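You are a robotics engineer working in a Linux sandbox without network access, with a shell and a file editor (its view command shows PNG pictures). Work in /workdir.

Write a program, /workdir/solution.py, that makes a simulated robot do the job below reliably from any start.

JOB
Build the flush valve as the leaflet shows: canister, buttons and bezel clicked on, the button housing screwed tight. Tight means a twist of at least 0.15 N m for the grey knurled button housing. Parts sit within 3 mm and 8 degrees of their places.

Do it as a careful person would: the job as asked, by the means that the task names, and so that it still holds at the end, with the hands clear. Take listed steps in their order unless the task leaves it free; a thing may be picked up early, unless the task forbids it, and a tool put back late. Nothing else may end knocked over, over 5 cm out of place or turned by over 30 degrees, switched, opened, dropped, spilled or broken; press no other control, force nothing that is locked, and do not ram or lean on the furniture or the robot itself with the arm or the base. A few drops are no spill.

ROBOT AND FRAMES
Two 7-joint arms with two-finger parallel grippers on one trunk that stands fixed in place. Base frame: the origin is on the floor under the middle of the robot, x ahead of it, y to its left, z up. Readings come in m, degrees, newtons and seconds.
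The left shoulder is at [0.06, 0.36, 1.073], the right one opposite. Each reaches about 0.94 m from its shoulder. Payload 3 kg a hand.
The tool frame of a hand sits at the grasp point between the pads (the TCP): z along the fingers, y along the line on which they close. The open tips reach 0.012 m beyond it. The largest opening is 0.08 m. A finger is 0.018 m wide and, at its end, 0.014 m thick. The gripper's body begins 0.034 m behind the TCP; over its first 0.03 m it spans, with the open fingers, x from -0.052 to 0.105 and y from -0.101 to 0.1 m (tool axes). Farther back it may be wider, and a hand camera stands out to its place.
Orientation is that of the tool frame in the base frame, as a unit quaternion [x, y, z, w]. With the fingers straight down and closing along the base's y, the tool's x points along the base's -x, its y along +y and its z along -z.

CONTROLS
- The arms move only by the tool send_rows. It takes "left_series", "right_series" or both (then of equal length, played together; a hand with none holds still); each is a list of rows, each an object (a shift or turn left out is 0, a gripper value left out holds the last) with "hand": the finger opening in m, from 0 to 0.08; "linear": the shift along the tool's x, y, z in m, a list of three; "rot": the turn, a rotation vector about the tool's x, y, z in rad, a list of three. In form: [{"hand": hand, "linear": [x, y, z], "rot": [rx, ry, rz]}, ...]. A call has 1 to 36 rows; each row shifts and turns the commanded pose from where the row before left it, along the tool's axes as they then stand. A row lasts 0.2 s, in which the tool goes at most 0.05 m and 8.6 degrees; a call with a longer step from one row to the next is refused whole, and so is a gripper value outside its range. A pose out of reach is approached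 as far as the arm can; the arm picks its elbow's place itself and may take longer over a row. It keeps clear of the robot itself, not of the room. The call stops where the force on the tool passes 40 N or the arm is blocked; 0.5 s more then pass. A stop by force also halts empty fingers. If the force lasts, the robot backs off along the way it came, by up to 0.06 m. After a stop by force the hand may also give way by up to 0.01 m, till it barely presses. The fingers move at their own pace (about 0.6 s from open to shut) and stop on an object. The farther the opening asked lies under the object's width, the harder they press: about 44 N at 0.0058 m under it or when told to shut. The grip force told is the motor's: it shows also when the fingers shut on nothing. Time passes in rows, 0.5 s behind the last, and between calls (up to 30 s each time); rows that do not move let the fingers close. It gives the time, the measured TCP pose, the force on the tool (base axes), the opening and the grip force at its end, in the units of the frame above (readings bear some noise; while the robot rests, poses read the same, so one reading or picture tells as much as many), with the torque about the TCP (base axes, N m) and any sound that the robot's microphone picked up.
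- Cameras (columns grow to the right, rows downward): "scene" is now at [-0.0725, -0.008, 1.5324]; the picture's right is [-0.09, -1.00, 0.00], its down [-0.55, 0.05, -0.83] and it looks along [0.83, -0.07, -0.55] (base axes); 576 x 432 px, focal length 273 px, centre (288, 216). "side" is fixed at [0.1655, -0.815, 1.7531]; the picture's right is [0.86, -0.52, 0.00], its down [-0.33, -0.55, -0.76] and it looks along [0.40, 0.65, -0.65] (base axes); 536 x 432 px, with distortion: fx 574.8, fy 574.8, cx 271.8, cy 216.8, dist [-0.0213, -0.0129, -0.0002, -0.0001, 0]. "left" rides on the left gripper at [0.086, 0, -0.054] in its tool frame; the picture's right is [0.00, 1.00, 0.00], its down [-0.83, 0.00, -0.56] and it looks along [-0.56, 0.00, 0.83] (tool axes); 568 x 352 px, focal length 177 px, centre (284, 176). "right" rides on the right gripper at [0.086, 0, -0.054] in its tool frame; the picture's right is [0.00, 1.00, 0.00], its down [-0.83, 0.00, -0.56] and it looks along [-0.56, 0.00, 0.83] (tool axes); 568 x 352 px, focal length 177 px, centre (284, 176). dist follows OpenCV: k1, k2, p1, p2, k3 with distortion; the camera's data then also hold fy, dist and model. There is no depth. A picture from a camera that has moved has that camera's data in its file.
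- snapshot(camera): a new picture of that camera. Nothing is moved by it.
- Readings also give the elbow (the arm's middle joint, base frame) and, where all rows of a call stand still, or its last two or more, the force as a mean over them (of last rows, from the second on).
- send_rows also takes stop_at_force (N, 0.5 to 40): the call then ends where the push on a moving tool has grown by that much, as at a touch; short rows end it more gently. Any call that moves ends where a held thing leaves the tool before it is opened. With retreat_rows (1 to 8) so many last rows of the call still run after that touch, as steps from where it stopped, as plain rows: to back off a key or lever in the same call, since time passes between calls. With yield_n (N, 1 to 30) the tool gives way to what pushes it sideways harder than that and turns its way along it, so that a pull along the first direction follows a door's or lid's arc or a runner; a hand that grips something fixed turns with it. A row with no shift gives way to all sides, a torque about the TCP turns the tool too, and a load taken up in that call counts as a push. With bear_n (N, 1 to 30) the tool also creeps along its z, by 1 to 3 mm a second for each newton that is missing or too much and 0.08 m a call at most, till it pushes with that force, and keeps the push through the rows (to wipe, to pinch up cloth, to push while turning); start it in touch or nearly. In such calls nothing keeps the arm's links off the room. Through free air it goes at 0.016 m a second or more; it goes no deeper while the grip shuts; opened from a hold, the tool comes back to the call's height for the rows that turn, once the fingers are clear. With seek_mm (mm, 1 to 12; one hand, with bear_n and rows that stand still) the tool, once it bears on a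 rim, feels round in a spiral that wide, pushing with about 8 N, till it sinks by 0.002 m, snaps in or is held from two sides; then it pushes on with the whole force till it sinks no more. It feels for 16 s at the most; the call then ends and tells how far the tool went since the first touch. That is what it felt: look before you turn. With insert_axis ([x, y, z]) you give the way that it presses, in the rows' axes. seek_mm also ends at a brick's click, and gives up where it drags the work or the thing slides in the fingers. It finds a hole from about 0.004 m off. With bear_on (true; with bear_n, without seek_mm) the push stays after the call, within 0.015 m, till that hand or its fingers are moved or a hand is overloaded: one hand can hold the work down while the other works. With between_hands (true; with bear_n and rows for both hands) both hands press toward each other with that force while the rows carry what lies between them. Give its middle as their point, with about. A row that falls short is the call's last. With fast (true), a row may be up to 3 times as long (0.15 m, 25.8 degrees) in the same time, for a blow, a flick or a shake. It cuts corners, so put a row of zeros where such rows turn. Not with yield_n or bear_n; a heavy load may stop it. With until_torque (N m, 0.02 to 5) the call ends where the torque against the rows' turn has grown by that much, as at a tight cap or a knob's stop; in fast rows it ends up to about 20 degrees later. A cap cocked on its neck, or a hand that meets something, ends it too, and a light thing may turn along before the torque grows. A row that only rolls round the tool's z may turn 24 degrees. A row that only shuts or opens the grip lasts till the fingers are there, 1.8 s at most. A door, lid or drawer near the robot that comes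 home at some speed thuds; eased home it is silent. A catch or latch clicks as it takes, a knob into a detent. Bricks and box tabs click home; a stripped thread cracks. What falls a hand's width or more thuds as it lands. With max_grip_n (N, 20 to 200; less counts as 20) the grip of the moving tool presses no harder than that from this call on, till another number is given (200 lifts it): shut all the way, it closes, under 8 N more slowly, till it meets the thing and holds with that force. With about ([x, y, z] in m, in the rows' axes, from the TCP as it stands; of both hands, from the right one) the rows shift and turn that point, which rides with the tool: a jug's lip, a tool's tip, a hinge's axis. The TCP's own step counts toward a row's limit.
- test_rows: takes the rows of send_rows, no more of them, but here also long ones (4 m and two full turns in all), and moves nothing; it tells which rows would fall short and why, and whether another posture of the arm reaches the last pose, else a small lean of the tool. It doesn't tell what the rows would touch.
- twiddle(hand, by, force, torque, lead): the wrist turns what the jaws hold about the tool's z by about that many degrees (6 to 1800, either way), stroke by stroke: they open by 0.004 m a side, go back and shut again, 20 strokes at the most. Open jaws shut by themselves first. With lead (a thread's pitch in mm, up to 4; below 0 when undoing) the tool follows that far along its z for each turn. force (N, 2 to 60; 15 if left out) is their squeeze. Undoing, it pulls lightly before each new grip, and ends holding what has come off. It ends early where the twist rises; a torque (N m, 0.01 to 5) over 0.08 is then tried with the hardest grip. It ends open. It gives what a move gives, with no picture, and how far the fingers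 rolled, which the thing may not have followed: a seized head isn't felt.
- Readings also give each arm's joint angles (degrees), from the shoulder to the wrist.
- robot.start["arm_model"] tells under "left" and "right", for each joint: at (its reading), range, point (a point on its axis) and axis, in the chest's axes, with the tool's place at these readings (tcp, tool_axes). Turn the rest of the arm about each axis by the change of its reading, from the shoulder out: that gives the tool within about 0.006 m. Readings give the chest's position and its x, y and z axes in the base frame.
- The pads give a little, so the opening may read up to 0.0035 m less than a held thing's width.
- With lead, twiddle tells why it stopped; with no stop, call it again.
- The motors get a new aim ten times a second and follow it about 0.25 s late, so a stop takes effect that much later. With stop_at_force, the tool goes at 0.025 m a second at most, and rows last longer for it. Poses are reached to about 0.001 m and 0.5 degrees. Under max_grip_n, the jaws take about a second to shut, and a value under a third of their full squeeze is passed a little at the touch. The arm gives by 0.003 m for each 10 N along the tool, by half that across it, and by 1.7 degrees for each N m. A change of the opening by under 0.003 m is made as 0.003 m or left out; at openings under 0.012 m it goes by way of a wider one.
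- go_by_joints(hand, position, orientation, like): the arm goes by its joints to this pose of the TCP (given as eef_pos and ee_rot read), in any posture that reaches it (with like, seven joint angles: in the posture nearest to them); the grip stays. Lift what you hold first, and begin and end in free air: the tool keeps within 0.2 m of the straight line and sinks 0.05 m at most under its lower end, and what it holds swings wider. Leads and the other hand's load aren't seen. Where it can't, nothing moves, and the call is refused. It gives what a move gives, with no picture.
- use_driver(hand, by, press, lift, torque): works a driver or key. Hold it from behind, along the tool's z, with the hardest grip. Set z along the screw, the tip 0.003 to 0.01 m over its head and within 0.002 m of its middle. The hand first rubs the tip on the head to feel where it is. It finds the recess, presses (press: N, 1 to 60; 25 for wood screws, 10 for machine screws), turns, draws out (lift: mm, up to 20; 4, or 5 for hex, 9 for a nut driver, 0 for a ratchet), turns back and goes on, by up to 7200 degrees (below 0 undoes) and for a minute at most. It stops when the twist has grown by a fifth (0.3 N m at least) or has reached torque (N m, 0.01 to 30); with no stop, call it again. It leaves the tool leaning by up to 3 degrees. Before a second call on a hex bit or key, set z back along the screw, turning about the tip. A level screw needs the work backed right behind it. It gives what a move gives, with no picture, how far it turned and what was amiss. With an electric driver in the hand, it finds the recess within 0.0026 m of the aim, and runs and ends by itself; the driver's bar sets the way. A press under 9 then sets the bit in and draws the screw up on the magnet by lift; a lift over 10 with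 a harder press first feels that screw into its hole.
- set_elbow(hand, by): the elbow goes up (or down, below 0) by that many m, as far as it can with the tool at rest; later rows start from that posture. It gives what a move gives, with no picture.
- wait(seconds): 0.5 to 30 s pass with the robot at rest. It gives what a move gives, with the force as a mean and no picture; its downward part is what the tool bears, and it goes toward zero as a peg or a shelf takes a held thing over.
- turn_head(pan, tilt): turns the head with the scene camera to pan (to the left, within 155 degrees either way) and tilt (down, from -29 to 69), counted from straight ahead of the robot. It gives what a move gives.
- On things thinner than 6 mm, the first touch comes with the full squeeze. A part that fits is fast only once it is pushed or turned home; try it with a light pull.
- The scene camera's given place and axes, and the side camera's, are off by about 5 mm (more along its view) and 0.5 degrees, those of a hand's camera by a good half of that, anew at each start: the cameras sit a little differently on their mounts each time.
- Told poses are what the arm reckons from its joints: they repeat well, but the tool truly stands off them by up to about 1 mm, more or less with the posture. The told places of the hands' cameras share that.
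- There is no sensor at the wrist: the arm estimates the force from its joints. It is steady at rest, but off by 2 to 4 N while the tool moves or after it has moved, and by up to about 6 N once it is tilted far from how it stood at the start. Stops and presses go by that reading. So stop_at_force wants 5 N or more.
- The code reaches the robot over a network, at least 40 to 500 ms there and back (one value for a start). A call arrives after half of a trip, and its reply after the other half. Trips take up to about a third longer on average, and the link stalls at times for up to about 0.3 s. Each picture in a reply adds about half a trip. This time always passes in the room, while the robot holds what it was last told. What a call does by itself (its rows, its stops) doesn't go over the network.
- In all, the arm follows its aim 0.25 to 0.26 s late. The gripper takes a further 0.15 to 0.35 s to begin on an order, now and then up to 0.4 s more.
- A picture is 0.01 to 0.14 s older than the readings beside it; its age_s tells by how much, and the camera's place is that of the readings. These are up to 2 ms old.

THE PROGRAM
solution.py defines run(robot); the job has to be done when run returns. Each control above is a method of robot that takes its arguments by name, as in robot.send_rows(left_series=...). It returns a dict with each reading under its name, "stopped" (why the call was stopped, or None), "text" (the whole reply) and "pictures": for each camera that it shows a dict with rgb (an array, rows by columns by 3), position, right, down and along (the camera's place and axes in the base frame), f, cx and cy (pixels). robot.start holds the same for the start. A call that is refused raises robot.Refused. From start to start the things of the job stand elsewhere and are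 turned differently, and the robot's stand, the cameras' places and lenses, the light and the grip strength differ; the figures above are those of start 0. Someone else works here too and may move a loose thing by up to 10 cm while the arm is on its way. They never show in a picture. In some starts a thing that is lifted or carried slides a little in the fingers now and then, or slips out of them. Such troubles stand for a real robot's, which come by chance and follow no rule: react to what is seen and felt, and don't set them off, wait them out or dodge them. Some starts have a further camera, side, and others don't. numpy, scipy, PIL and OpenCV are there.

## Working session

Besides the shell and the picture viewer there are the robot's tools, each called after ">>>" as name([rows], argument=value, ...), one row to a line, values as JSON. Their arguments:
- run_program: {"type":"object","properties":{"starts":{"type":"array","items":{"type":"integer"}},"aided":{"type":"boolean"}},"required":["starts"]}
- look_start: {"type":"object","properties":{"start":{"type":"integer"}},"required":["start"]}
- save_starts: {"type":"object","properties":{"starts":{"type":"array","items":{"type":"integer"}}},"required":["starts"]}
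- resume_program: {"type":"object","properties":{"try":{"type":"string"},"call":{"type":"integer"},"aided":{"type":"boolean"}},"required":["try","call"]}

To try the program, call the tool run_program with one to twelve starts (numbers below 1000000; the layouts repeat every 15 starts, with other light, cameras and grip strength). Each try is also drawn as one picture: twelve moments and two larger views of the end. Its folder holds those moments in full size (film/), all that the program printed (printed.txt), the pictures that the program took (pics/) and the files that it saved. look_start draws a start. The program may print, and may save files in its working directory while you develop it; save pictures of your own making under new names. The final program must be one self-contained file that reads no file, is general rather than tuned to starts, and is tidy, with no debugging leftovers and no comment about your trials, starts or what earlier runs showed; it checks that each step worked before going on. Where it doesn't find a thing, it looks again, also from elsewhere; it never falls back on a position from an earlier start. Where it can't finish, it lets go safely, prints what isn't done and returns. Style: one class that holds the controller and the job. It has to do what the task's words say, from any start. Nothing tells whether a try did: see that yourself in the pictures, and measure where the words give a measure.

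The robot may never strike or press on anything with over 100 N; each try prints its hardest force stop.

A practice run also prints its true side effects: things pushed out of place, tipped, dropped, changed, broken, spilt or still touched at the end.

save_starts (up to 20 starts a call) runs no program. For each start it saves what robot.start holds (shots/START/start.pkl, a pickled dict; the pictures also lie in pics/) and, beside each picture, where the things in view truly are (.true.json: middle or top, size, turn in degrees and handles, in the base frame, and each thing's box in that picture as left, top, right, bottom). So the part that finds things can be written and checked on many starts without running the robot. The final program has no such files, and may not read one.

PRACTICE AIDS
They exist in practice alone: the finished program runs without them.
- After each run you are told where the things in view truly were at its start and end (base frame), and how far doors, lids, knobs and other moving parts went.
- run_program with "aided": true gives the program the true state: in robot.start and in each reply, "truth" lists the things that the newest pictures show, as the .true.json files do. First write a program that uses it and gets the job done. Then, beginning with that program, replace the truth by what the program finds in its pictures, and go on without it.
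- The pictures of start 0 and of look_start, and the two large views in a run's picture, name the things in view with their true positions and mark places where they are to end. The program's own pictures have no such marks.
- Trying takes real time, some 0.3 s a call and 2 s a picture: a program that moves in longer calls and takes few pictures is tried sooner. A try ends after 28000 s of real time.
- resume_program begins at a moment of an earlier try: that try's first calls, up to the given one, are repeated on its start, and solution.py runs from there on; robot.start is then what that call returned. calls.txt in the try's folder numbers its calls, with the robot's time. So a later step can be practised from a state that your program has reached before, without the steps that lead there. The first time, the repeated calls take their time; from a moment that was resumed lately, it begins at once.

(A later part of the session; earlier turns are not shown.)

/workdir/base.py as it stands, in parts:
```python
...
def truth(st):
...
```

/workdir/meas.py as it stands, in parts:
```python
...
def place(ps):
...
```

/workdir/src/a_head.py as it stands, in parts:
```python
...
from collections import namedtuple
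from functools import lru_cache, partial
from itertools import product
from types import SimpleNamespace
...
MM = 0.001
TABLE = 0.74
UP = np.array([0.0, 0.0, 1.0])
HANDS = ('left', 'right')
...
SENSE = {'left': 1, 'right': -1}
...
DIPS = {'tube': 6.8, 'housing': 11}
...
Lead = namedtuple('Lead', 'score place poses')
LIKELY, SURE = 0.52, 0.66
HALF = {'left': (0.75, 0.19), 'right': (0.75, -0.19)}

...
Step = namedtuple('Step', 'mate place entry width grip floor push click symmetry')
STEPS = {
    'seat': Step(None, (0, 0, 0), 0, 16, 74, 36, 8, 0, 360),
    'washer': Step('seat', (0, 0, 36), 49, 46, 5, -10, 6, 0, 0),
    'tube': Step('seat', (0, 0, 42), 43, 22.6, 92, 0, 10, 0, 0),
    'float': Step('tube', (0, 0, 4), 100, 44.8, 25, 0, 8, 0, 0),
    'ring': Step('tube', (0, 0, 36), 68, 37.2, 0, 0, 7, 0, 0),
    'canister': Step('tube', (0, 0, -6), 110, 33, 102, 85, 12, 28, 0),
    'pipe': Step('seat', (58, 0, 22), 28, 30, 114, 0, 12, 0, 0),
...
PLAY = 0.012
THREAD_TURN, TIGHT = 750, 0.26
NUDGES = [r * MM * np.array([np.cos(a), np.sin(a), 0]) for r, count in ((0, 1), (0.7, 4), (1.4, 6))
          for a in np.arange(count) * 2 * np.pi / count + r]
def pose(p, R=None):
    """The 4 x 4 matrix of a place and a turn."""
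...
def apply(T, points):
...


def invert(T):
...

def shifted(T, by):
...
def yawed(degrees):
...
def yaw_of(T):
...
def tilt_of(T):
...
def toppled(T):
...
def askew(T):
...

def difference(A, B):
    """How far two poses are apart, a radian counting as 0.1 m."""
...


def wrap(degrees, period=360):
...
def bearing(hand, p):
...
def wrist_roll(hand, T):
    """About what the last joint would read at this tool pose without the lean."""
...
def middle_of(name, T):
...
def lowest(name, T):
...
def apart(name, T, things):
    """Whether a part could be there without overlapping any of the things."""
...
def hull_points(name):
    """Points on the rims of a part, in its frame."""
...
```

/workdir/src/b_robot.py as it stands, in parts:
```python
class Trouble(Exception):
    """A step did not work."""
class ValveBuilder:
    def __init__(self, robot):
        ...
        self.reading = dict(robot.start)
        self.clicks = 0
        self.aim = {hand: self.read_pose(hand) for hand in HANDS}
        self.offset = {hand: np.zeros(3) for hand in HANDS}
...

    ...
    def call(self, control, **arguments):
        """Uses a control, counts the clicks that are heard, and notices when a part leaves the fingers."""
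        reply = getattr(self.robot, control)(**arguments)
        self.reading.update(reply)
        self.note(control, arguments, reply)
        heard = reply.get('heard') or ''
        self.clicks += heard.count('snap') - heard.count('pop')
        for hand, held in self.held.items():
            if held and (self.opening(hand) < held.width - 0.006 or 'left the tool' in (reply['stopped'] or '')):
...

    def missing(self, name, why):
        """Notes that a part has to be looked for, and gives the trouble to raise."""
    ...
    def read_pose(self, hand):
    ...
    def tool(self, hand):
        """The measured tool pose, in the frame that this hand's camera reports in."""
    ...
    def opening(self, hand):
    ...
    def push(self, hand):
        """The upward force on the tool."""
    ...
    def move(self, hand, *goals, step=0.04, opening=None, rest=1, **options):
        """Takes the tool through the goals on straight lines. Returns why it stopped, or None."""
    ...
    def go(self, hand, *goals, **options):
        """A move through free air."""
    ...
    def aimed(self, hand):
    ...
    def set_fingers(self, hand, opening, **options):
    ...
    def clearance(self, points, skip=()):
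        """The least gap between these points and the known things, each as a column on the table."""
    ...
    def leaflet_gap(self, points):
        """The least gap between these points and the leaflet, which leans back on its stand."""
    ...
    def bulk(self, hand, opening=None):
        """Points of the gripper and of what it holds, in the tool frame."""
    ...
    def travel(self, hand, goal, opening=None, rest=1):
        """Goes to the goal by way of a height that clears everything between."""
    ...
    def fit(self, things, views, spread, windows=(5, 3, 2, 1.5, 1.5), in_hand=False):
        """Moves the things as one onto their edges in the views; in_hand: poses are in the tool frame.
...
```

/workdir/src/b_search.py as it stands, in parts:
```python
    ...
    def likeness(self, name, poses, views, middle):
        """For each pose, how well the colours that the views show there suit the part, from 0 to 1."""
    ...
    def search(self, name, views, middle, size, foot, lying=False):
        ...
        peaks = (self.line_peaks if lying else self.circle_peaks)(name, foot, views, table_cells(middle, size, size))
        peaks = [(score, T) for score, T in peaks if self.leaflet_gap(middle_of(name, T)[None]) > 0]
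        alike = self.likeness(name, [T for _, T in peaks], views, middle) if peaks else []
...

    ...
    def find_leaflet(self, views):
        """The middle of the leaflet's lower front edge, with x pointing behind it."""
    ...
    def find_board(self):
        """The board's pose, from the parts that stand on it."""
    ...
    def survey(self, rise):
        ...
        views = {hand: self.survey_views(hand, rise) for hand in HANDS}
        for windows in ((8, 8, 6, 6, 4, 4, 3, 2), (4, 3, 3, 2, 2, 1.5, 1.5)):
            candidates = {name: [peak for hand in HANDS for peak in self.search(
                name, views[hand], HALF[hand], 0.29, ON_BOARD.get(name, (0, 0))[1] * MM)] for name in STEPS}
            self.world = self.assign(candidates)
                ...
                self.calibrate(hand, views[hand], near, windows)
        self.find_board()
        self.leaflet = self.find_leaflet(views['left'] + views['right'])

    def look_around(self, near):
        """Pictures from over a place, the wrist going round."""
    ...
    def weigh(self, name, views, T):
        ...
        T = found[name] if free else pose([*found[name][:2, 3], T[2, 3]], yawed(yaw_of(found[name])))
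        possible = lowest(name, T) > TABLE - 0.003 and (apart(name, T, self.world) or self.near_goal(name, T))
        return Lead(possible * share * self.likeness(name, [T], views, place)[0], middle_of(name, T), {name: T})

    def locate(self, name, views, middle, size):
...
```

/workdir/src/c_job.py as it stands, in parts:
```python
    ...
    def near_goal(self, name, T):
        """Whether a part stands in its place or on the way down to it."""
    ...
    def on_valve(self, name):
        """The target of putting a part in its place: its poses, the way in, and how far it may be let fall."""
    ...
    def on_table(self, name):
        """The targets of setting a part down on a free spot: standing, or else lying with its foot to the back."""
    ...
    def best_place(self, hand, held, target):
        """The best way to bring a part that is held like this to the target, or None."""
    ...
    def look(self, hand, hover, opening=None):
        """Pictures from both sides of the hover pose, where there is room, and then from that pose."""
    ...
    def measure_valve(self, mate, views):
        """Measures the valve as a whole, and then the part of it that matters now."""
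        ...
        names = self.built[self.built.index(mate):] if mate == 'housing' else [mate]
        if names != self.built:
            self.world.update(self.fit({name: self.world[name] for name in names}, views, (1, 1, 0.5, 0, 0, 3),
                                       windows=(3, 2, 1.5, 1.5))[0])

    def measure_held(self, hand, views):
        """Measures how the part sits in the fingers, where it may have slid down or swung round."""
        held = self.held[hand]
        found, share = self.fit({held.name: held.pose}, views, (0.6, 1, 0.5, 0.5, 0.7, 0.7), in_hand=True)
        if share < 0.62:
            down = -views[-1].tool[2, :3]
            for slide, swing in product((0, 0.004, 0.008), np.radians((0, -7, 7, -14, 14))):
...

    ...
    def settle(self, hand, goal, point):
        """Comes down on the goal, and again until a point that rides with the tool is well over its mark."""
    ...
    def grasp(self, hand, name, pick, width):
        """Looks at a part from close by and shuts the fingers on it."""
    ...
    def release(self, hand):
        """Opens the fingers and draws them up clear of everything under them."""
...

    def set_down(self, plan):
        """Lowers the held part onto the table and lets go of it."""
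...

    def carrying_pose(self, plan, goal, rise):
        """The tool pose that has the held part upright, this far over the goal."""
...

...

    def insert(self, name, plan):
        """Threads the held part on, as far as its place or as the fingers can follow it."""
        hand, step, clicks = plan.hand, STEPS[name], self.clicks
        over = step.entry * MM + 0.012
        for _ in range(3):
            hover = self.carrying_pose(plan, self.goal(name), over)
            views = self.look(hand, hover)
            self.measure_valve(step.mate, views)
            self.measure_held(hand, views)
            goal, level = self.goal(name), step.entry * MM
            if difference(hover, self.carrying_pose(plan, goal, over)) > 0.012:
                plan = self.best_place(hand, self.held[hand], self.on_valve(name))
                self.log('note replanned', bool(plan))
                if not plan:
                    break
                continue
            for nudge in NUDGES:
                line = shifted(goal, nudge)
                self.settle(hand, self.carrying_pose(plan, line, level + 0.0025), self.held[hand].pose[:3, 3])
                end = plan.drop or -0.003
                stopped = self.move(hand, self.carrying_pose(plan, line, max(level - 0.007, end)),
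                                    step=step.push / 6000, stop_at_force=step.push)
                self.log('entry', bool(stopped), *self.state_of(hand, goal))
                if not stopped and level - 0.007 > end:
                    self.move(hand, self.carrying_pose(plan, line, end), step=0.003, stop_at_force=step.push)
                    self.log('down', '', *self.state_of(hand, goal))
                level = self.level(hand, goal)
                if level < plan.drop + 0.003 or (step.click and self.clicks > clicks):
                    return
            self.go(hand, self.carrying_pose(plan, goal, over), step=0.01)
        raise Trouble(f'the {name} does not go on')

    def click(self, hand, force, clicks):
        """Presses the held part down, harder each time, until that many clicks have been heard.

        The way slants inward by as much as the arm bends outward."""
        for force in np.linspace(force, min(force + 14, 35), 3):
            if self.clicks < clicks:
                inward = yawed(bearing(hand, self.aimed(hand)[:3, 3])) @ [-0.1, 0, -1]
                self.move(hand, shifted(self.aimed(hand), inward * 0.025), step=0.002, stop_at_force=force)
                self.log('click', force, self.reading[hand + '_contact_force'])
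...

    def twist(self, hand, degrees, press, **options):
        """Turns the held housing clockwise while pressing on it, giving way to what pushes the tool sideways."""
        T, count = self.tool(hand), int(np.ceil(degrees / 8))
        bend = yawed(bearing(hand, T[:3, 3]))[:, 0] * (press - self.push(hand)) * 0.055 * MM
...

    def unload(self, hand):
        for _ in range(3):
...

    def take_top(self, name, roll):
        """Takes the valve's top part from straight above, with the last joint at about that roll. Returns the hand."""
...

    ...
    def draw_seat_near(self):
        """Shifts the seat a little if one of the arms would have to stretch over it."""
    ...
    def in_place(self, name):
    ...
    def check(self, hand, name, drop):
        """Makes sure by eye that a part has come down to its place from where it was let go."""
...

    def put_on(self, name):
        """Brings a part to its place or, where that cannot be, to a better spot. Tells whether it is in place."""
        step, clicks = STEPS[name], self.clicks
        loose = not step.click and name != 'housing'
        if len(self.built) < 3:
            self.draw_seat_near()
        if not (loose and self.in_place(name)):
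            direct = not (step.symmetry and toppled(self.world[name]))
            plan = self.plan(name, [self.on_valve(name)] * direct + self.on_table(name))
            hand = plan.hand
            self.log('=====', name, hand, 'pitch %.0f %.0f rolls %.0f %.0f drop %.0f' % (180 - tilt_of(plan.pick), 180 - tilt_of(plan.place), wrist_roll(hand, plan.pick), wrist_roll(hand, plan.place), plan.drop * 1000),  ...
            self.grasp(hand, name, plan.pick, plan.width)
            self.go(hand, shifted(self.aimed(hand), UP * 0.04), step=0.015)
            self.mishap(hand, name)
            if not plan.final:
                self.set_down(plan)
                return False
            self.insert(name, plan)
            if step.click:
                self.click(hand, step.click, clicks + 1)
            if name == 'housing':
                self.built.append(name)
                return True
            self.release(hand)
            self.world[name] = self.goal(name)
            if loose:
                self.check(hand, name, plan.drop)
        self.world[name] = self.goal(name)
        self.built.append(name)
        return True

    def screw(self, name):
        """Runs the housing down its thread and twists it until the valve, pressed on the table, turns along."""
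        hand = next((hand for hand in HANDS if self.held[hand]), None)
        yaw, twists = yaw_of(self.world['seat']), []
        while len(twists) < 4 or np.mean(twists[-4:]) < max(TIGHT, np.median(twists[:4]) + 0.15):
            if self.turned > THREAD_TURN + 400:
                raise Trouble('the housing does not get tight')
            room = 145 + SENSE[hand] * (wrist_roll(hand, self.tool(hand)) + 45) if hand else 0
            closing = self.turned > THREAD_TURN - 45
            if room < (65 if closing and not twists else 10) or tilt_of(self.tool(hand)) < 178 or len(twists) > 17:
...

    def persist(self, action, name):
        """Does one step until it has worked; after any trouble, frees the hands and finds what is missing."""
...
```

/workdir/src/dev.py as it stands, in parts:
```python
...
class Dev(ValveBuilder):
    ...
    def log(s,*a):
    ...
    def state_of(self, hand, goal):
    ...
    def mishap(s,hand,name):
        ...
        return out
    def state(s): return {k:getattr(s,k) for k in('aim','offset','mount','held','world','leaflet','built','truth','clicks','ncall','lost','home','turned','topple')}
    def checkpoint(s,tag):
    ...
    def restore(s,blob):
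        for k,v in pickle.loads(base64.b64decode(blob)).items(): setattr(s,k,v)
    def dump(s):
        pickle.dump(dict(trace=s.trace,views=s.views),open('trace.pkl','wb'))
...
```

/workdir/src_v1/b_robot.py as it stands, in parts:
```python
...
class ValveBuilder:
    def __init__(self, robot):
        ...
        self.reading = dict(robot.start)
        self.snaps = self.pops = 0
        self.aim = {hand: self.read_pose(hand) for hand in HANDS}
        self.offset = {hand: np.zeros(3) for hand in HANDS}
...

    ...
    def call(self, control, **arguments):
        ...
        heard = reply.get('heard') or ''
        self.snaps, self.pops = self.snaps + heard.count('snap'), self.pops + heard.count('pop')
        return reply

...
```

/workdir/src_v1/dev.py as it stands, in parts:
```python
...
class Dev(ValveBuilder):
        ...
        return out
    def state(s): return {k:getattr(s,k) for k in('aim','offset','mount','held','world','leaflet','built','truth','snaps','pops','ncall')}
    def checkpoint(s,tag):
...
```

View /tmp/a.png

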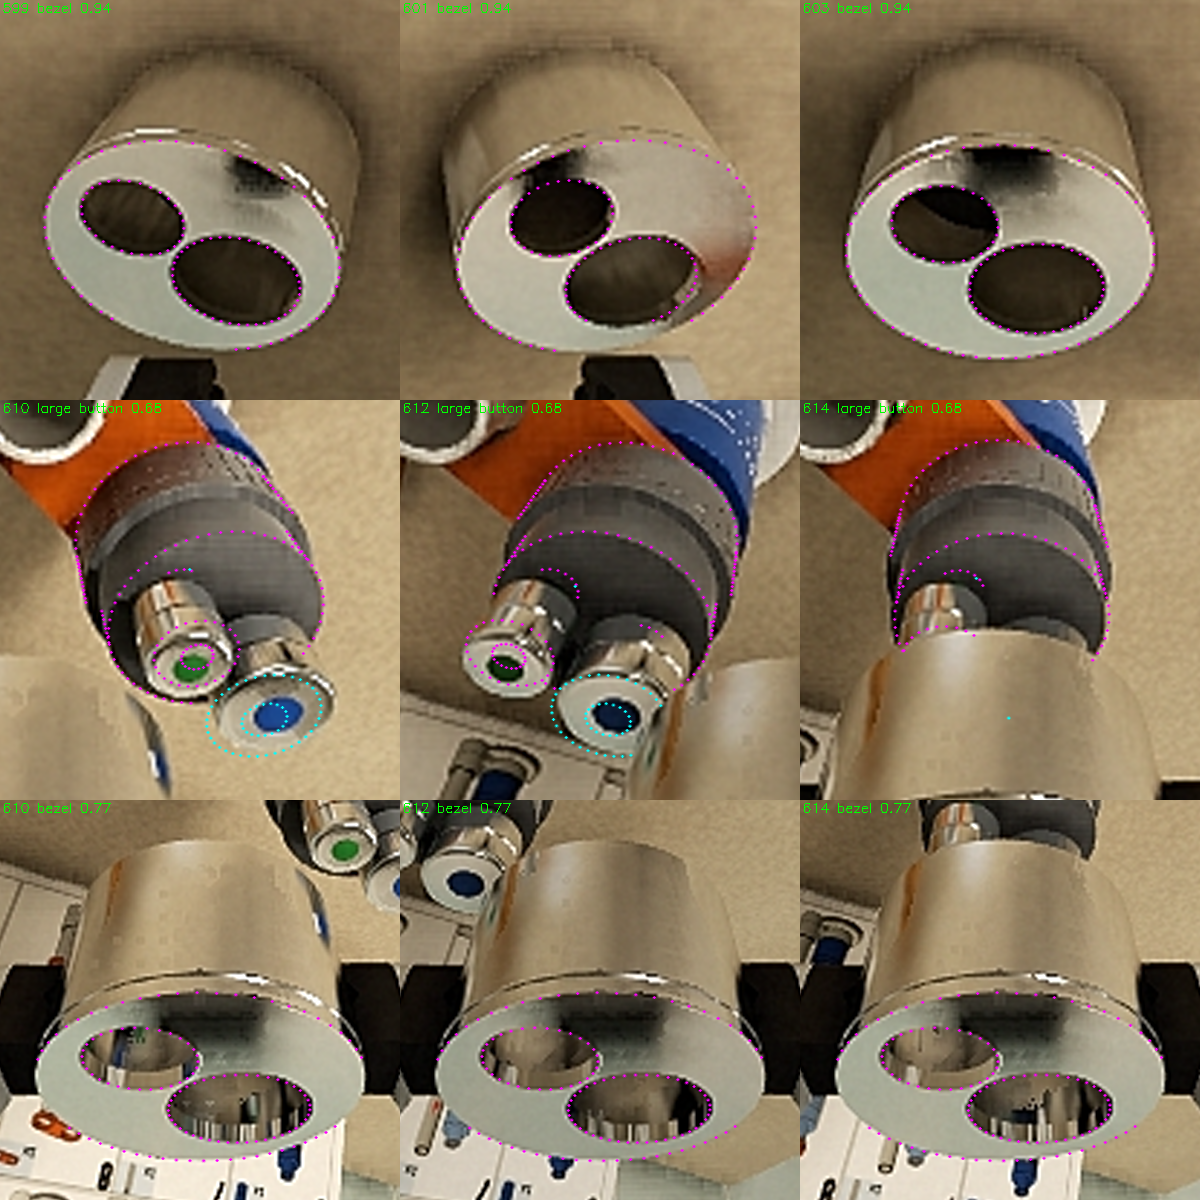

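```bash
cd /workdir && cp -r src src_v3 && python - <<'E'
import re
def sub(f,a,b,n=1):
    s=open('src/'+f).read(); assert s.count(a)>=1,(f,a); assert n!=1 or s.count(a)==1,(f,a,s.count(a)); open('src/'+f,'w').write(s.replace(a,b))
# head
sub('a_head.py',"HALF = {'left': (0.75, 0.19), 'right': (0.75, -0.19)}","HALF = {'left': np.array([0.75, 0.19, TABLE]), 'right': np.array([0.75, -0.19, TABLE])}")
sub('a_head.py',"'canister': Step('tube', (0, 0, -6),","'canister': Step('seat', (0, 0, 36),")
sub('a_head.py',"THREAD_TURN, TIGHT = 750, 0.26\n","""# The housing's thread: the turn until it seats and how far it sinks by that, the twist that counts as tight,
# and how far the clamped brace is dragged round before the pipe stops it.
THREAD_TURN, THREAD_LENGTH, TIGHT, BRACE_PLAY = 733, 0.006, 0.26, 9
""")
sub('a_head.py',"def difference(A, B):","""def leaning(name, T):
    return askew(T) and abs(abs(tilt_of(T) - 90) - DIPS.get(name, 0)) > 8


def spun(things, about, degrees):
    \"\"\"The things' poses, turned about the upright through a point.\"\"\"
    return {name: pose(about, yawed(degrees)) @ shifted(T, -about) for name, T in things.items()}


def difference(A, B):""")
# robot
sub('b_robot.py',"        self.clicks = 0\n","        self.snaps = self.pops = 0\n")
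sub('b_robot.py',"""        reply = getattr(self.robot, control)(**arguments)
""","""        try:
            reply = getattr(self.robot, control)(**arguments)
        except self.robot.Refused as refusal:
            raise Trouble(f'{control} was refused: {refusal}') from None
""")
sub('b_robot.py',"        self.clicks += heard.count('snap') - heard.count('pop')\n","        self.snaps, self.pops = self.snaps + heard.count('snap'), self.pops + heard.count('pop')\n")
# search
sub('b_search.py',"if self.leaflet_gap(middle_of(name, T)[None]) > 0]","if self.leaflet_gap(middle_of(name, T)[None]) > 0.005]")
sub('b_search.py',"""        for windows in ((8, 8, 6, 6, 4, 4, 3, 2), (4, 3, 3, 2, 2, 1.5, 1.5)):
""","""        for windows in ((8, 8, 6, 6, 4, 4, 3, 2), (4, 3, 3, 2, 2, 1.5, 1.5)):
            self.leaflet = self.find_leaflet(views['left'] + views['right'])
""")
sub('b_search.py',"""        self.find_board()
        self.leaflet = self.find_leaflet(views['left'] + views['right'])
""","""        self.find_board()
""")
sub('b_search.py',"""        possible = lowest(name, T) > TABLE - 0.003 and (apart(name, T, self.world) or self.near_goal(name, T))
        return Lead(possible * share * self.likeness(name, [T], views, place)[0], middle_of(name, T), {name: T})
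""","""        points = apply(T, hull_points(name))
        odds = (lowest(name, T) > TABLE - 0.003 and self.leaflet_gap(middle_of(name, T)[None]) > 0.005
                and (apart(name, T, self.world) or self.near_goal(name, T)))
        if leaning(name, T):
            odds *= 0.9 if self.clearance(np.vstack([points, (points + points[::-1]) / 2]), [name]) < 0.01 else 0.7
        return Lead(odds * share * self.likeness(name, [T], views, place)[0], middle_of(name, T), {name: T})
""")
# job
sub('c_job.py',"""        if names != self.built:
            self.world.update(self.fit({name: self.world[name] for name in names}, views, (1, 1, 0.5, 0, 0, 3),
                                       windows=(3, 2, 1.5, 1.5))[0])
""","""        if names != self.built:
            self.world.update(self.refit(names, views, 12 * (mate == 'housing')))

    def refit(self, names, views, doubt):
        \"\"\"The poses of some parts of the valve, which may have turned about its axis by that many degrees.\"\"\"
        parts, axis = {name: self.world[name] for name in names}, self.world['seat'][:3, 3]
        fits = {by: self.fit(spun(parts, axis, by), views, (1, 1, 0.5, 0, 0, 3), windows=(3, 2, 1.5, 1.5))
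                for by in range(-doubt, doubt + 1, 6)}
        return fits[max(fits, key=lambda by: fits[by][1] - 0.002 * abs(by))][0]
""")
sub('c_job.py',"""    def measure_held(self, hand, views):""","""    def measure_held(self, hand, views, doubtful):""")
sub('c_job.py',"        if share < 0.62:\n","        if share < 0.62 or doubtful:\n")
s=open('src/c_job.py').read()
a=s.index("    def set_down(self, plan):"); b=s.index("    def carrying_pose(")
s=s[:a]+'''    def let_down(self, hand, depth):
        """Lowers the held part by that much, or until it rests on something, and lets go of it."""
        self.move(hand, shifted(self.aimed(hand), -UP * depth), step=0.002, stop_at_force=7)
        self.release(hand)

    def set_down(self, plan):
        """Puts the held part on its spot of the table."""
        hand, name = plan.hand, self.held[plan.hand].name
        self.travel(hand, shifted(plan.goal @ invert(self.held[hand].pose), UP * (plan.drop + 0.006)))
        self.let_down(hand, 0.006 if plan.drop else 0.009)
        self.world[name] = plan.goal

'''+s[b:]
a=s.index("    def insert(self, name, plan):"); b=s.index("    def twist(")
s=s[:a]+'''    def insert(self, name, plan):
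        """Threads the held part on: until it clicks, or as far as its place or as the fingers can follow it."""
        hand, step, snaps = plan.hand, STEPS[name], self.snaps
        over = step.entry * MM + 0.012
        for round_ in range(3):
            hover = self.carrying_pose(plan, self.goal(name), over)
            views = self.look(hand, hover)
            self.measure_valve(step.mate, views)
            self.measure_held(hand, views, round_ + self.attempt > 0)
            goal, level = self.goal(name), step.entry * MM
            if difference(hover, self.carrying_pose(plan, goal, over)) > 0.012:
                plan = self.best_place(hand, self.held[hand], self.on_valve(name))
                self.log('note replanned', bool(plan))
                if not plan:
                    break
                continue
            for k, nudge in enumerate(NUDGES):
                line = shifted(goal, nudge)
                self.settle(hand, self.carrying_pose(plan, line, level + 0.0025), self.held[hand].pose[:3, 3])
                end = plan.drop or -0.003
                stopped = self.move(hand, self.carrying_pose(plan, line, max(level - 0.007, end)),
                                    step=step.push / 6000, stop_at_force=step.push)
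                self.log('entry', bool(stopped), *self.state_of(hand, goal))
                if not stopped and level - 0.007 > end:
                    self.move(hand, self.carrying_pose(plan, line, end), step=0.003, stop_at_force=step.push)
                    self.log('down', '', *self.state_of(hand, goal))
                level = self.level(hand, goal)
                if step.click and level < 0.003 and self.snaps == snaps:
                    self.press(hand, step.click + 3 * k)
                if self.snaps > snaps if step.click else level < plan.drop + 0.003:
                    return
            self.go(hand, self.carrying_pose(plan, goal, over), step=0.01)
        raise Trouble(f'the {name} does not go on')

    def press(self, hand, force):
        """Presses the held part down, slanting inward by as much as the arm bends outward."""
        inward = yawed(bearing(hand, self.aimed(hand)[:3, 3])) @ [-0.1, 0, -1]
        self.move(hand, shifted(self.aimed(hand), inward * 0.025), step=0.002, stop_at_force=min(force, 34))
        self.log('click', force, self.reading[hand + '_contact_force'])

'''+s[b:]
s=s.replace("T, count = self.tool(hand), int(np.ceil(degrees / 8))","T, count = self.tool(hand), int(np.ceil(abs(degrees) / 8))")
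a=s.index("    def put_on(self, name):"); b=s.index("    def persist(")
s=s[:a]+'''    def put_on(self, name):
        """Brings a part to its place or, where that cannot be, to a better spot. Tells whether it is in place."""
        step = STEPS[name]
        loose = not step.click and name != 'housing'
        if len(self.built) < 3:
            self.draw_seat_near()
        if not (loose and self.in_place(name)):
            direct = not (step.symmetry and toppled(self.world[name]))
            plan = self.plan(name, [self.on_valve(name)] * direct + self.on_table(name))
            hand = plan.hand
            self.log('=====', name, hand, 'pitch %.0f %.0f rolls %.0f %.0f drop %.0f' % (180 - tilt_of(plan.pick), 180 - tilt_of(plan.place), wrist_roll(hand, plan.pick), wrist_roll(hand, plan.place), plan.drop * 1000), '' if plan.final else 'to table')
            self.grasp(hand, name, plan.pick, plan.width)
            self.go(hand, shifted(self.aimed(hand), UP * 0.04), step=0.015)
            self.mishap(hand, name)
            if not plan.final:
                self.set_down(plan)
                return False
            self.insert(name, plan)
            if not loose:
                self.built.append(name)
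                return True
            self.release(hand)
            self.check(hand, name, plan.drop)
        self.world[name] = self.goal(name)
        self.built.append(name)
        return True

    def holding(self):
        return next((hand for hand in HANDS if self.held[hand]), None)

    def screw(self, name):
        """Runs the housing down its thread and twists it until the valve, pressed on the table, turns along.

        Then it turns the clamped stack back by as much as the brace has been dragged round."""
        hand, yaw, twists = self.holding(), yaw_of(self.world['seat']), []
        while len(twists) < 6 or np.mean(twists[-6:-2]) < max(TIGHT, np.median(twists[:4]) + 0.15):
            if self.turned > THREAD_TURN + 400:
                raise Trouble('the housing does not get tight')
            room = 145 + SENSE[hand] * (wrist_roll(hand, self.tool(hand)) + 45) if hand else 0
            closing = self.turned > THREAD_TURN - 28
            if room < (70 if closing and not twists else 10) or tilt_of(self.tool(hand)) < 178 or len(twists) > 21:
                if hand:
                    self.let_go(hand)
                hand = self.take_top(name, {'left': 100, 'right': -190})
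                self.tr('housing', 'canister', 'seat')
                if twists and wrap(yaw - yaw_of(self.world['seat'])) > 12:
                    break
                twists = twists[:4]
            elif not closing:
                self.twist(hand, min(room, 100, THREAD_TURN - 23 - self.turned), 8, until_torque=0.45)
            else:
                twists.append(self.twist(hand, 2.5 if self.turned > THREAD_TURN - 3 else 4, 28))
        self.log('turned', self.turned)
        self.tr('housing', 'canister', 'brace', 'seat')
        self.twist(hand, -BRACE_PLAY - 1, 28)
        self.let_go(hand)
        self.tr('housing', 'canister', 'brace', 'seat')
        self.world[name] = pose(self.goal(name)[:3, 3] - UP * THREAD_LENGTH, yawed(yaw_of(self.world[name])))
        return True

    def press_home(self, name):
        """Lets go of the part put on last, and presses it again if a click has been heard to come undone."""
        def fast():
            return self.snaps - self.pops >= sum(STEPS[part].click > 0 for part in self.built)

        if hand := self.holding():
            self.let_go(hand)
            self.world[name] = self.goal(name)
        if not fast():
            plan = self.plan(name, [SimpleNamespace(poses=[self.world[name]], entry=0.0, slack=0.0, final=True)])
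            self.log('===== again', name, plan.hand)
            self.grasp(plan.hand, name, plan.pick, plan.width)
            self.press(plan.hand, 20 + 5 * self.attempt)
            self.let_go(plan.hand)
        return fast()

    def put_away(self, hand):
        """Sets the held part down on a free spot or, with no way to one, right where it is."""
        held = self.held[hand]
        plans = (self.best_place(hand, held, target) for target in self.on_table(held.name))
        with suppress(Trouble, StopIteration):
            self.set_down(next(filter(None, plans)))
        if self.held[hand]:
            self.let_down(hand, apply(self.aimed(hand), self.bulk(hand))[:, 2].min() - TABLE + 0.003)
            raise self.missing(held.name, f'there was no free spot for the {held.name}')

    def free_hands(self):
        """Lets go of whatever the hands hold, in its place or on the table, and draws them up."""
        for hand, held in self.held.items():
            if held:
                (self.let_go if held.name in self.built else self.put_away)(hand)
            elif self.opening(hand) > 0.003 and self.reading[hand + '_grasp_force'] > 5:
                self.set_fingers(hand, self.opening(hand) + PLAY)
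            if self.aimed(hand)[2, 3] < TABLE + 0.17:
                self.move(hand, shifted(self.aimed(hand), UP * (TABLE + 0.175 - self.aimed(hand)[2, 3])))

'''+s[b:]
a=s.index("    def unload(self, hand):"); b=s.index("    def take_top(")
s=s[:a]+'''    def let_go(self, hand):
        """Takes the push off a part of the valve and releases it."""
        for _ in range(3):
            if self.push(hand) > 4:
                T = self.tool(hand)
                self.aim[hand] = shifted(self.read_pose(hand), -UP * self.push(hand) * 0.55 * MM)
                self.move(hand, T, rest=2)
        self.release(hand)

'''+s[b:]
open('src/c_job.py','w').write(s)
sub('a_head.py',"from functools import lru_cache, partial\n","from contextlib import suppress\nfrom functools import lru_cache\n")
sub('dev.py',"'truth','clicks',","'truth','snaps','pops',")
sub('dev.py',"""        for k,v in pickle.loads(base64.b64decode(blob)).items(): setattr(s,k,v)
""","""        S=[pickle.loads(base64.b64decode(x)) for x in blob]
        S=min(S,key=lambda S:sum(difference(S['aim'][h],s.read_pose(h)) for h in HANDS))
        for k,v in S.items(): setattr(s,k,v)
        if 'clicks' in S: s.snaps=S['clicks']
""")
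E
grep -n "partial\|\.clicks\|unload" src/[a-c]*.py; cat > mk.sh <<'E'
#!/bin/bash
# mk.sh xfile [state.pkl ...]
cd /workdir/src; cat [a-c]_*.py dev.py > ../solution.py; x=$1; shift
if [ -n "$1" ]; then echo "BLOB=[" >> ../solution.py; for f in "$@"; do echo "'$(base64 -w0 /workdir/$f)'," >> ../solution.py; done; echo "]" >> ../solution.py; fi
cat $x.py >> ../solution.py; python -m py_compile ../solution.py
E
grep -n "checkpoint screw" runs/022*/log.txt
```

```text
runs/022_start141/log.txt:410:[312 603s] == checkpoint screw
runs/022_start142/log.txt:165:[279 554s] == checkpoint screw
runs/022_start143/log.txt:161:[287 486s] == checkpoint screw
runs/022_start144/log.txt:191:[303 618s] == checkpoint screw
runs/022_start145/log.txt:156:[269 548s] == checkpoint screw
runs/022_start146/log.txt:144:[259 454s] == checkpoint screw
runs/022_start147/log.txt:193:[289 678s] == checkpoint screw
runs/022_start148/log.txt:200:[261 492s] == checkpoint screw
```

```bash
cd /workdir && cat > src/x7.py <<'E'
def run(robot):
    b=Dev(robot)
    try:
        b.restore(BLOB)
        if 'large button' in b.built:
            b.built.append('bezel'); b.snaps,b.pops=4,1
            b.persist(b.press_home,'bezel'); b.tr('bezel','canister','seat')
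        else:
            b.persist(b.screw,'housing'); b.persist(b.press_home,'housing'); b.checkpoint('housing')
            views=b.look_around(b.world['brace'][:3,3]); b.tr('seat','canister','brace','housing','pipe')
            b.checkpoint('looked')
            hand=b.take_top('housing',{'left':0,'right':0})
            for k in range(12):
                b.twist(hand,-2.5,28); b.log('yaws',*['%s %.0f'%(n,yaw_of(b.truth[n])) for n in('seat','canister','brace','housing')])
            b.let_go(hand)
        print('done',b.reading['clock'],b.snaps,b.pops)
    except Exception:
        b.log(traceback.format_exc()); print(traceback.format_exc()[-100:])
    b.dump()
E
./mk.sh x7 runs/022_start143/state_287.pkl runs/022_start145/state_269.pkl runs/022_start148/state_261.pkl runs/022_start147/state_499.pkl
```

```text
(no output)
```

>>> resume_program(try="runs/022_start148", call=261, aided=true)

```text
start 148: the program ran to its end; ended at 694 s after 110 calls; force stops 0; side effects: none; picture: runs/023_start148/film.png
truly, at the start (base frame, m): valve seat middle [0.722, 0.007, 0.782], turned -61.0 degrees; red seal washer middle [0.783, -0.207, 0.761], turned -62.0 degrees; black piston tube middle [0.807, 0.218, 0.792], turned -91.0 degrees; yellow float middle [0.74, 0.163, 0.756], turned -81.0 degrees; steel weight ring middle [0.594, 0.104, 0.745], turned -124.0 degrees; white overflow pipe middle [0.848, -0.331, 0.81], turned -62.0 degrees; orange pipe brace middle [0.71, 0.298, 0.745], turned -94.0 degrees; blue push rod middle [0.808, -0.256, 0.763], turned -62.0 degrees; green push rod middle [0.827, -0.292, 0.763], turned -62.0 degrees; blue valve canister middle [0.815, 0.297, 0.796], turned -106.0 degrees; grey knurled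 button housing middle [0.64, 0.238, 0.76], turned -94.0 degrees; large flush button middle [0.692, -0.134, 0.749], turned -72.0 degrees; small flush button middle [0.781, -0.131, 0.749], turned -83.0 degrees; chrome button bezel middle [0.635, -0.267, 0.756], turned -117.0 degrees; valve parts board middle [0.815, -0.269, 0.755], turned -62.0 degrees
truly, at the end (base frame, m): valve seat middle [0.723, 0.01, 0.782], turned -62.0 degrees; red seal washer middle [0.716, 0.023, 0.779], turned -5.0 degrees; black piston tube middle [0.716, 0.023, 0.834], turned 153.0 degrees; yellow float middle [0.716, 0.023, 0.802], turned -31.0 degrees; steel weight ring middle [0.716, 0.023, 0.823], turned -98.0 degrees; white overflow pipe middle [0.744, -0.028, 0.824], turned 58.0 degrees; orange pipe brace middle [0.729, -0.004, 0.866], turned -62.0 degrees; blue push rod middle [0.808, -0.256, 0.763], turned -62.0 degrees; green push rod middle [0.827, -0.292, 0.763], turned -62.0 degrees; blue valve canister middle [0.716, 0.022, 0.832], turned -145.0 degrees; grey knurled button housing middle [0.716, 0.022, 0.891], turned -29.0 degrees; large flush button middle [0.692, -0.134, 0.749], turned -72.0 degrees; small flush button middle [0.781, -0.131, 0.749], turned -83.0 degrees; chrome button bezel middle [0.635, -0.267, 0.756], turned -117.0 degrees; leaflet middle [1.046, 0.031, 0.873], turned -97.0 degrees; valve parts board middle [0.815, -0.269, 0.755], turned -62.0 degrees
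done 693.7 3 2
```

>>> resume_program(try="runs/022_start147", call=499, aided=true)

```text
start 147: the program ran to its end; ended at 1432 s after 122 calls; force stops 0; side effects: none; picture: runs/024_start147/film.png
truly, at the start (base frame, m): valve seat middle [0.702, 0.007, 0.782], turned -123.0 degrees; red seal washer middle [0.813, -0.242, 0.761], turned -71.0 degrees; black piston tube middle [0.835, 0.076, 0.792], turned -89.0 degrees; yellow float middle [0.722, 0.171, 0.756], turned -104.0 degrees; steel weight ring middle [0.623, 0.134, 0.745], turned -68.0 degrees; white overflow pipe middle [0.857, -0.374, 0.81], turned -71.0 degrees; orange pipe brace middle [0.797, 0.3, 0.745], turned -97.0 degrees; blue push rod middle [0.83, -0.294, 0.763], turned -71.0 degrees; green push rod middle [0.843, -0.332, 0.763], turned -71.0 degrees; blue valve canister middle [0.931, 0.239, 0.796], turned -93.0 degrees; grey knurled button housing middle [0.586, 0.283, 0.76], turned -105.0 degrees; large flush button middle [0.837, -0.116, 0.749], turned -105.0 degrees; small flush button middle [0.657, -0.216, 0.749], turned -99.0 degrees; chrome button bezel middle [0.588, -0.24, 0.756], turned -127.0 degrees
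truly, at the end (base frame, m): valve seat middle [0.702, 0.008, 0.782], turned -126.0 degrees; black piston tube middle [0.711, 0.02, 0.834], turned -97.0 degrees; yellow float middle [0.712, 0.019, 0.802], turned -120.0 degrees; white overflow pipe middle [0.674, -0.024, 0.825], turned 174.0 degrees; orange pipe brace middle [0.691, -0.001, 0.866], turned -135.0 degrees; blue valve canister middle [0.711, 0.02, 0.832], turned -129.0 degrees; grey knurled button housing middle [0.711, 0.02, 0.891], turned -118.0 degrees; large flush button middle [0.715, 0.029, 0.925], turned -94.0 degrees; small flush button middle [0.704, 0.008, 0.925], turned -76.0 degrees; chrome button bezel middle [0.711, 0.02, 0.912], turned -118.0 degrees; leaflet middle [1.031, -0.102, 0.873], turned -85.0 degrees; valve parts board middle [0.835, -0.308, 0.755], turned -71.0 degrees
in persist
    raise Trouble(f'giving up on the {name}')
<run_path>.Trouble: giving up on the bezel
```

```bash
cd /workdir; grep -v "settle\|  fit " runs/023_start148/log.txt | cut -c1-250 | tail -52; echo; grep -v "settle\|  fit " runs/024_start147/log.txt | cut -c1-200 | head -30
```

```text
[299 571s] twist 26 [ 0.   0.  -0.2] roll -126 turned 710 [-1.8, 0.2, 8.8] [0.31, -0.11, -0.03]
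[312 593s] grip 47.300000000000004 40.8 [0.0, 0.7, -1.0]
[312 593s] truth housing [716.  21. 871.] yaw -22.0 tilt 0.0; canister [716.  21. 776.] yaw -139.0 tilt 0.0; seat [716.   22.2 740. ] yaw -62.0 tilt 0.0;
[313 594s] twist 4 [ 0.  -0.1 -0.3] roll 96 turned 714 [-4.4, 2.0, 25.5] [0.23, 0.25, 0.07]
[314 596s] twist 4 [ 0.1  0.  -0.1] roll 92 turned 719 [-5.7, 3.0, 27.6] [0.18, 0.05, 0.14]
[315 597s] twist 4 [ 0.  -0.3 -0.3] roll 88 turned 722 [-3.4, 3.7, 28.6] [0.04, 0.19, -0.04]
[316 599s] twist 4 [ 0.   0.1 -0.2] roll 84 turned 726 [-1.2, 0.2, 28.3] [0.33, 0.17, 0.01]
[317 600s] twist 4 [ 0.1  0.  -0.1] roll 80 turned 731 [-2.1, 1.3, 26.9] [0.15, -0.08, -0.1]
[318 602s] twist 2 [ 0.   0.  -0.1] roll 77 turned 733 [-1.4, 2.6, 27.8] [0.14, 0.01, 0.03]
[319 603s] twist 2 [ 0.2  0.2 -0.1] roll 75 turned 735 [-1.6, 2.1, 29.1] [0.12, 0.07, 0.04]
[320 604s] twist 2 [-0.1  0.  -0.1] roll 72 turned 738 [0.5, 0.2, 28.4] [0.2, 0.01, 0.06]
[321 606s] twist 2 [ 0.   0.1 -0.1] roll 70 turned 740 [0.3, 0.0, 28.0] [0.28, 0.13, 0.13]
[322 607s] twist 2 [ 0.   0.  -0.3] roll 67 turned 743 [-0.2, 0.1, 27.5] [0.25, -0.02, 0.07]
[323 609s] twist 2 [ 0.2 -0.2 -0.4] roll 65 turned 745 [-2.5, 1.5, 29.1] [0.1, 0.01, 0.08]
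[324 610s] twist 2 [-0.3  0.2 -0.6] roll 62 turned 748 [0.6, 0.7, 27.9] [0.16, 0.04, 0.28]
[325 612s] twist 2 [ 0.1 -0.1 -0.4] roll 60 turned 750 [-2.5, 0.8, 29.6] [0.15, 0.02, 0.26]
[326 613s] twist 2 [-0.3  0.  -0.3] roll 58 turned 752 [1.0, -0.6, 28.4] [0.15, 0.17, 0.4]
[327 615s] twist 2 [ 0.   0.  -0.1] roll 56 turned 755 [0.7, 0.9, 27.0] [0.18, 0.27, 0.52]
[328 616s] twist 2 [-0.1  0.   0. ] roll 53 turned 757 [0.2, -1.4, 28.2] [0.41, 0.25, 0.61]
[329 618s] twist 2 [0. 0. 0.] roll 51 turned 759 [-1.9, -0.4, 27.7] [0.35, 0.16, 0.77]
[329 618s] turned 758.9777836993338
[329 618s] truth housing [716.  21. 871.] yaw -67.0 tilt 0.0; canister [716.  21. 776.] yaw -150.0 tilt 0.0; brace [723.  -7. 861.] yaw -74.0 tilt 0.0; seat [715.4  21.5 740. ] yaw -64.0 tilt 0.0;
[330 619s] twist -10 [ 0.  -0.1 -0.1] roll 59 turned 751 [-0.7, 1.0, 27.4] [0.26, -0.04, -0.05]
[334 626s] truth housing [716.  21. 871.] yaw -59.0 tilt 0.0; canister [716.  21. 776.] yaw -147.0 tilt 0.0; brace [724.  -6. 861.] yaw -71.0 tilt 0.0; seat [715.4  22.5 740. ] yaw -64.0 tilt 0.0;
[334 626s] == checkpoint housing
[343 648s] truth seat [715.4  22.5 740. ] yaw -64.0 tilt 0.0; canister [716.  21. 776.] yaw -147.0 tilt 0.0; brace [724.  -6. 861.] yaw -71.0 tilt 0.0; housing [716.  21. 871.] yaw -59.0 tilt 0.0; pipe [738. -31. 762.] yaw 57.0 tilt 0.0;
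[343 648s] == checkpoint looked
[355 670s] grip 47.1 40.7 [0.6, 0.8, -2.2]
[356 671s] twist -2 [ 0.3  0.1 -0.1] roll 5 turned 748 [-5.7, 2.9, 25.5] [0.22, -0.12, 0.06]
[356 671s] yaws seat -63 canister -146 brace -70 housing -56
[357 673s] twist -2 [0.2 0.  0. ] roll 7 turned 746 [-8.5, 3.6, 29.0] [0.32, -0.22, 0.03]
[357 673s] yaws seat -63 canister -146 brace -70 housing -54
[358 674s] twist -2 [-0.1  0.1 -0.1] roll 10 turned 743 [-4.1, 0.1, 28.4] [0.37, -0.14, 0.1]
[358 674s] yaws seat -63 canister -146 brace -70 housing -52
[359 676s] twist -2 [ 0.   0.  -0.1] roll 12 turned 741 [-3.1, -0.5, 27.3] [0.38, -0.16, 0.03]
[359 676s] yaws seat -63 canister -146 brace -70 housing -49
[360 677s] twist -2 [ 0.2 -0.1 -0.2] roll 15 turned 738 [-4.1, 0.5, 28.3] [0.07, -0.15, -0.06]
[360 677s] yaws seat -63 canister -146 brace -70 housing -46
[361 679s] twist -2 [-0.2  0.1 -0.2] roll 17 turned 736 [0.3, -0.4, 27.4] [0.37, -0.01, 0.02]
[361 679s] yaws seat -63 canister -146 brace -70 housing -44
[362 680s] twist -2 [ 0.   0.  -0.2] roll 20 turned 733 [-0.1, 0.0, 29.1] [0.3, -0.21, 0.05]
[362 680s] yaws seat -63 canister -146 brace -70 housing -42
[363 682s] twist -2 [ 0.2  0.  -0.1] roll 22 turned 731 [-3.3, 0.3, 28.8] [0.27, -0.16, -0.01]
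[363 682s] yaws seat -63 canister -146 brace -70 housing -39
[364 683s] twist -2 [-0.2  0.1  0. ] roll 25 turned 728 [1.3, -1.2, 26.4] [0.41, -0.06, 0.07]
[364 683s] yaws seat -63 canister -146 brace -70 housing -36
[365 684s] twist -2 [ 0.  -0.1  0. ] roll 28 turned 726 [-0.1, 1.5, 28.2] [0.19, -0.28, 0.02]
[365 684s] yaws seat -63 canister -146 brace -70 housing -34
[366 686s] twist -2 [-0.1  0.  -0.1] roll 30 turned 723 [0.9, 0.4, 27.9] [0.25, 0.0, 0.01]
[366 686s] yaws seat -63 canister -146 brace -70 housing -32
[367 688s] twist -2 [0.  0.1 0. ] roll 32 turned 721 [0.2, -0.4, 27.7] [0.24, -0.25, -0.01]
[367 688s] yaws seat -63 canister -146 brace -69 housing -29

[502 1164s] ===== again bezel right
[512 1182s] grip 54.4 43.4 [3.2, 0.4, -0.9]
[513 1185s]   >> stopped in row 8 (right hand): the force on the tool changed by as muc 
[513 1185s] click 20 [2.5, -0.1, 1.8]
[515 1188s] ===== again bezel right
[527 1213s] grip 53.400000000000006 43.7 [3.9, -0.7, 0.0]
[528 1216s]   >> stopped in row 10 (right hand): the force on the tool changed by as mu 
[528 1216s] click 25 [2.1, 0.7, 1.3]
[530 1220s] ===== again bezel right
[541 1241s] grip 53.900000000000006 43.9 [2.2, 0.9, 1.0]
[542 1245s]   >> stopped in row 12 (right hand): the force on the tool changed by as mu 
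[542 1245s] click 30 [3.5, -0.9, 1.9]
[544 1249s] ===== again bezel left
[557 1279s] grip 54.4 44.2 [0.4, 0.9, 1.6]
[558 1282s]   >> stopped in row 13 (left hand): the force on the tool changed by as muc 
[558 1282s] click 35 [0.2, 0.6, 6.9]
[561 1288s] ===== again bezel right
[572 1320s] grip 53.400000000000006 43.8 [1.0, -0.4, 0.9]
[573 1323s]   >> stopped in row 14 (right hand): the force on the tool changed by as mu 
[573 1323s] click 40 [1.2, -1.3, 5.0]
[576 1329s] ===== again bezel left
[587 1352s] grip 53.6 44.0 [0.8, -0.5, -0.9]
[588 1356s]   >> stopped in row 14 (left hand): the force on the tool changed by as muc 
[588 1356s] click 45 [2.7, 0.1, 3.0]
[590 1360s] ===== again bezel right
[602 1387s] grip 54.4 44.1 [2.6, -0.3, 0.6]
[603 1390s]   >> stopped in row 14 (right hand): the force on the tool changed by as mu 
[603 1390s] click 50 [1.5, -2.0, 5.1]
[606 1397s] ===== again bezel left
[618 1424s] grip 54.4 44.2 [-0.8, 0.8, -0.8]
```

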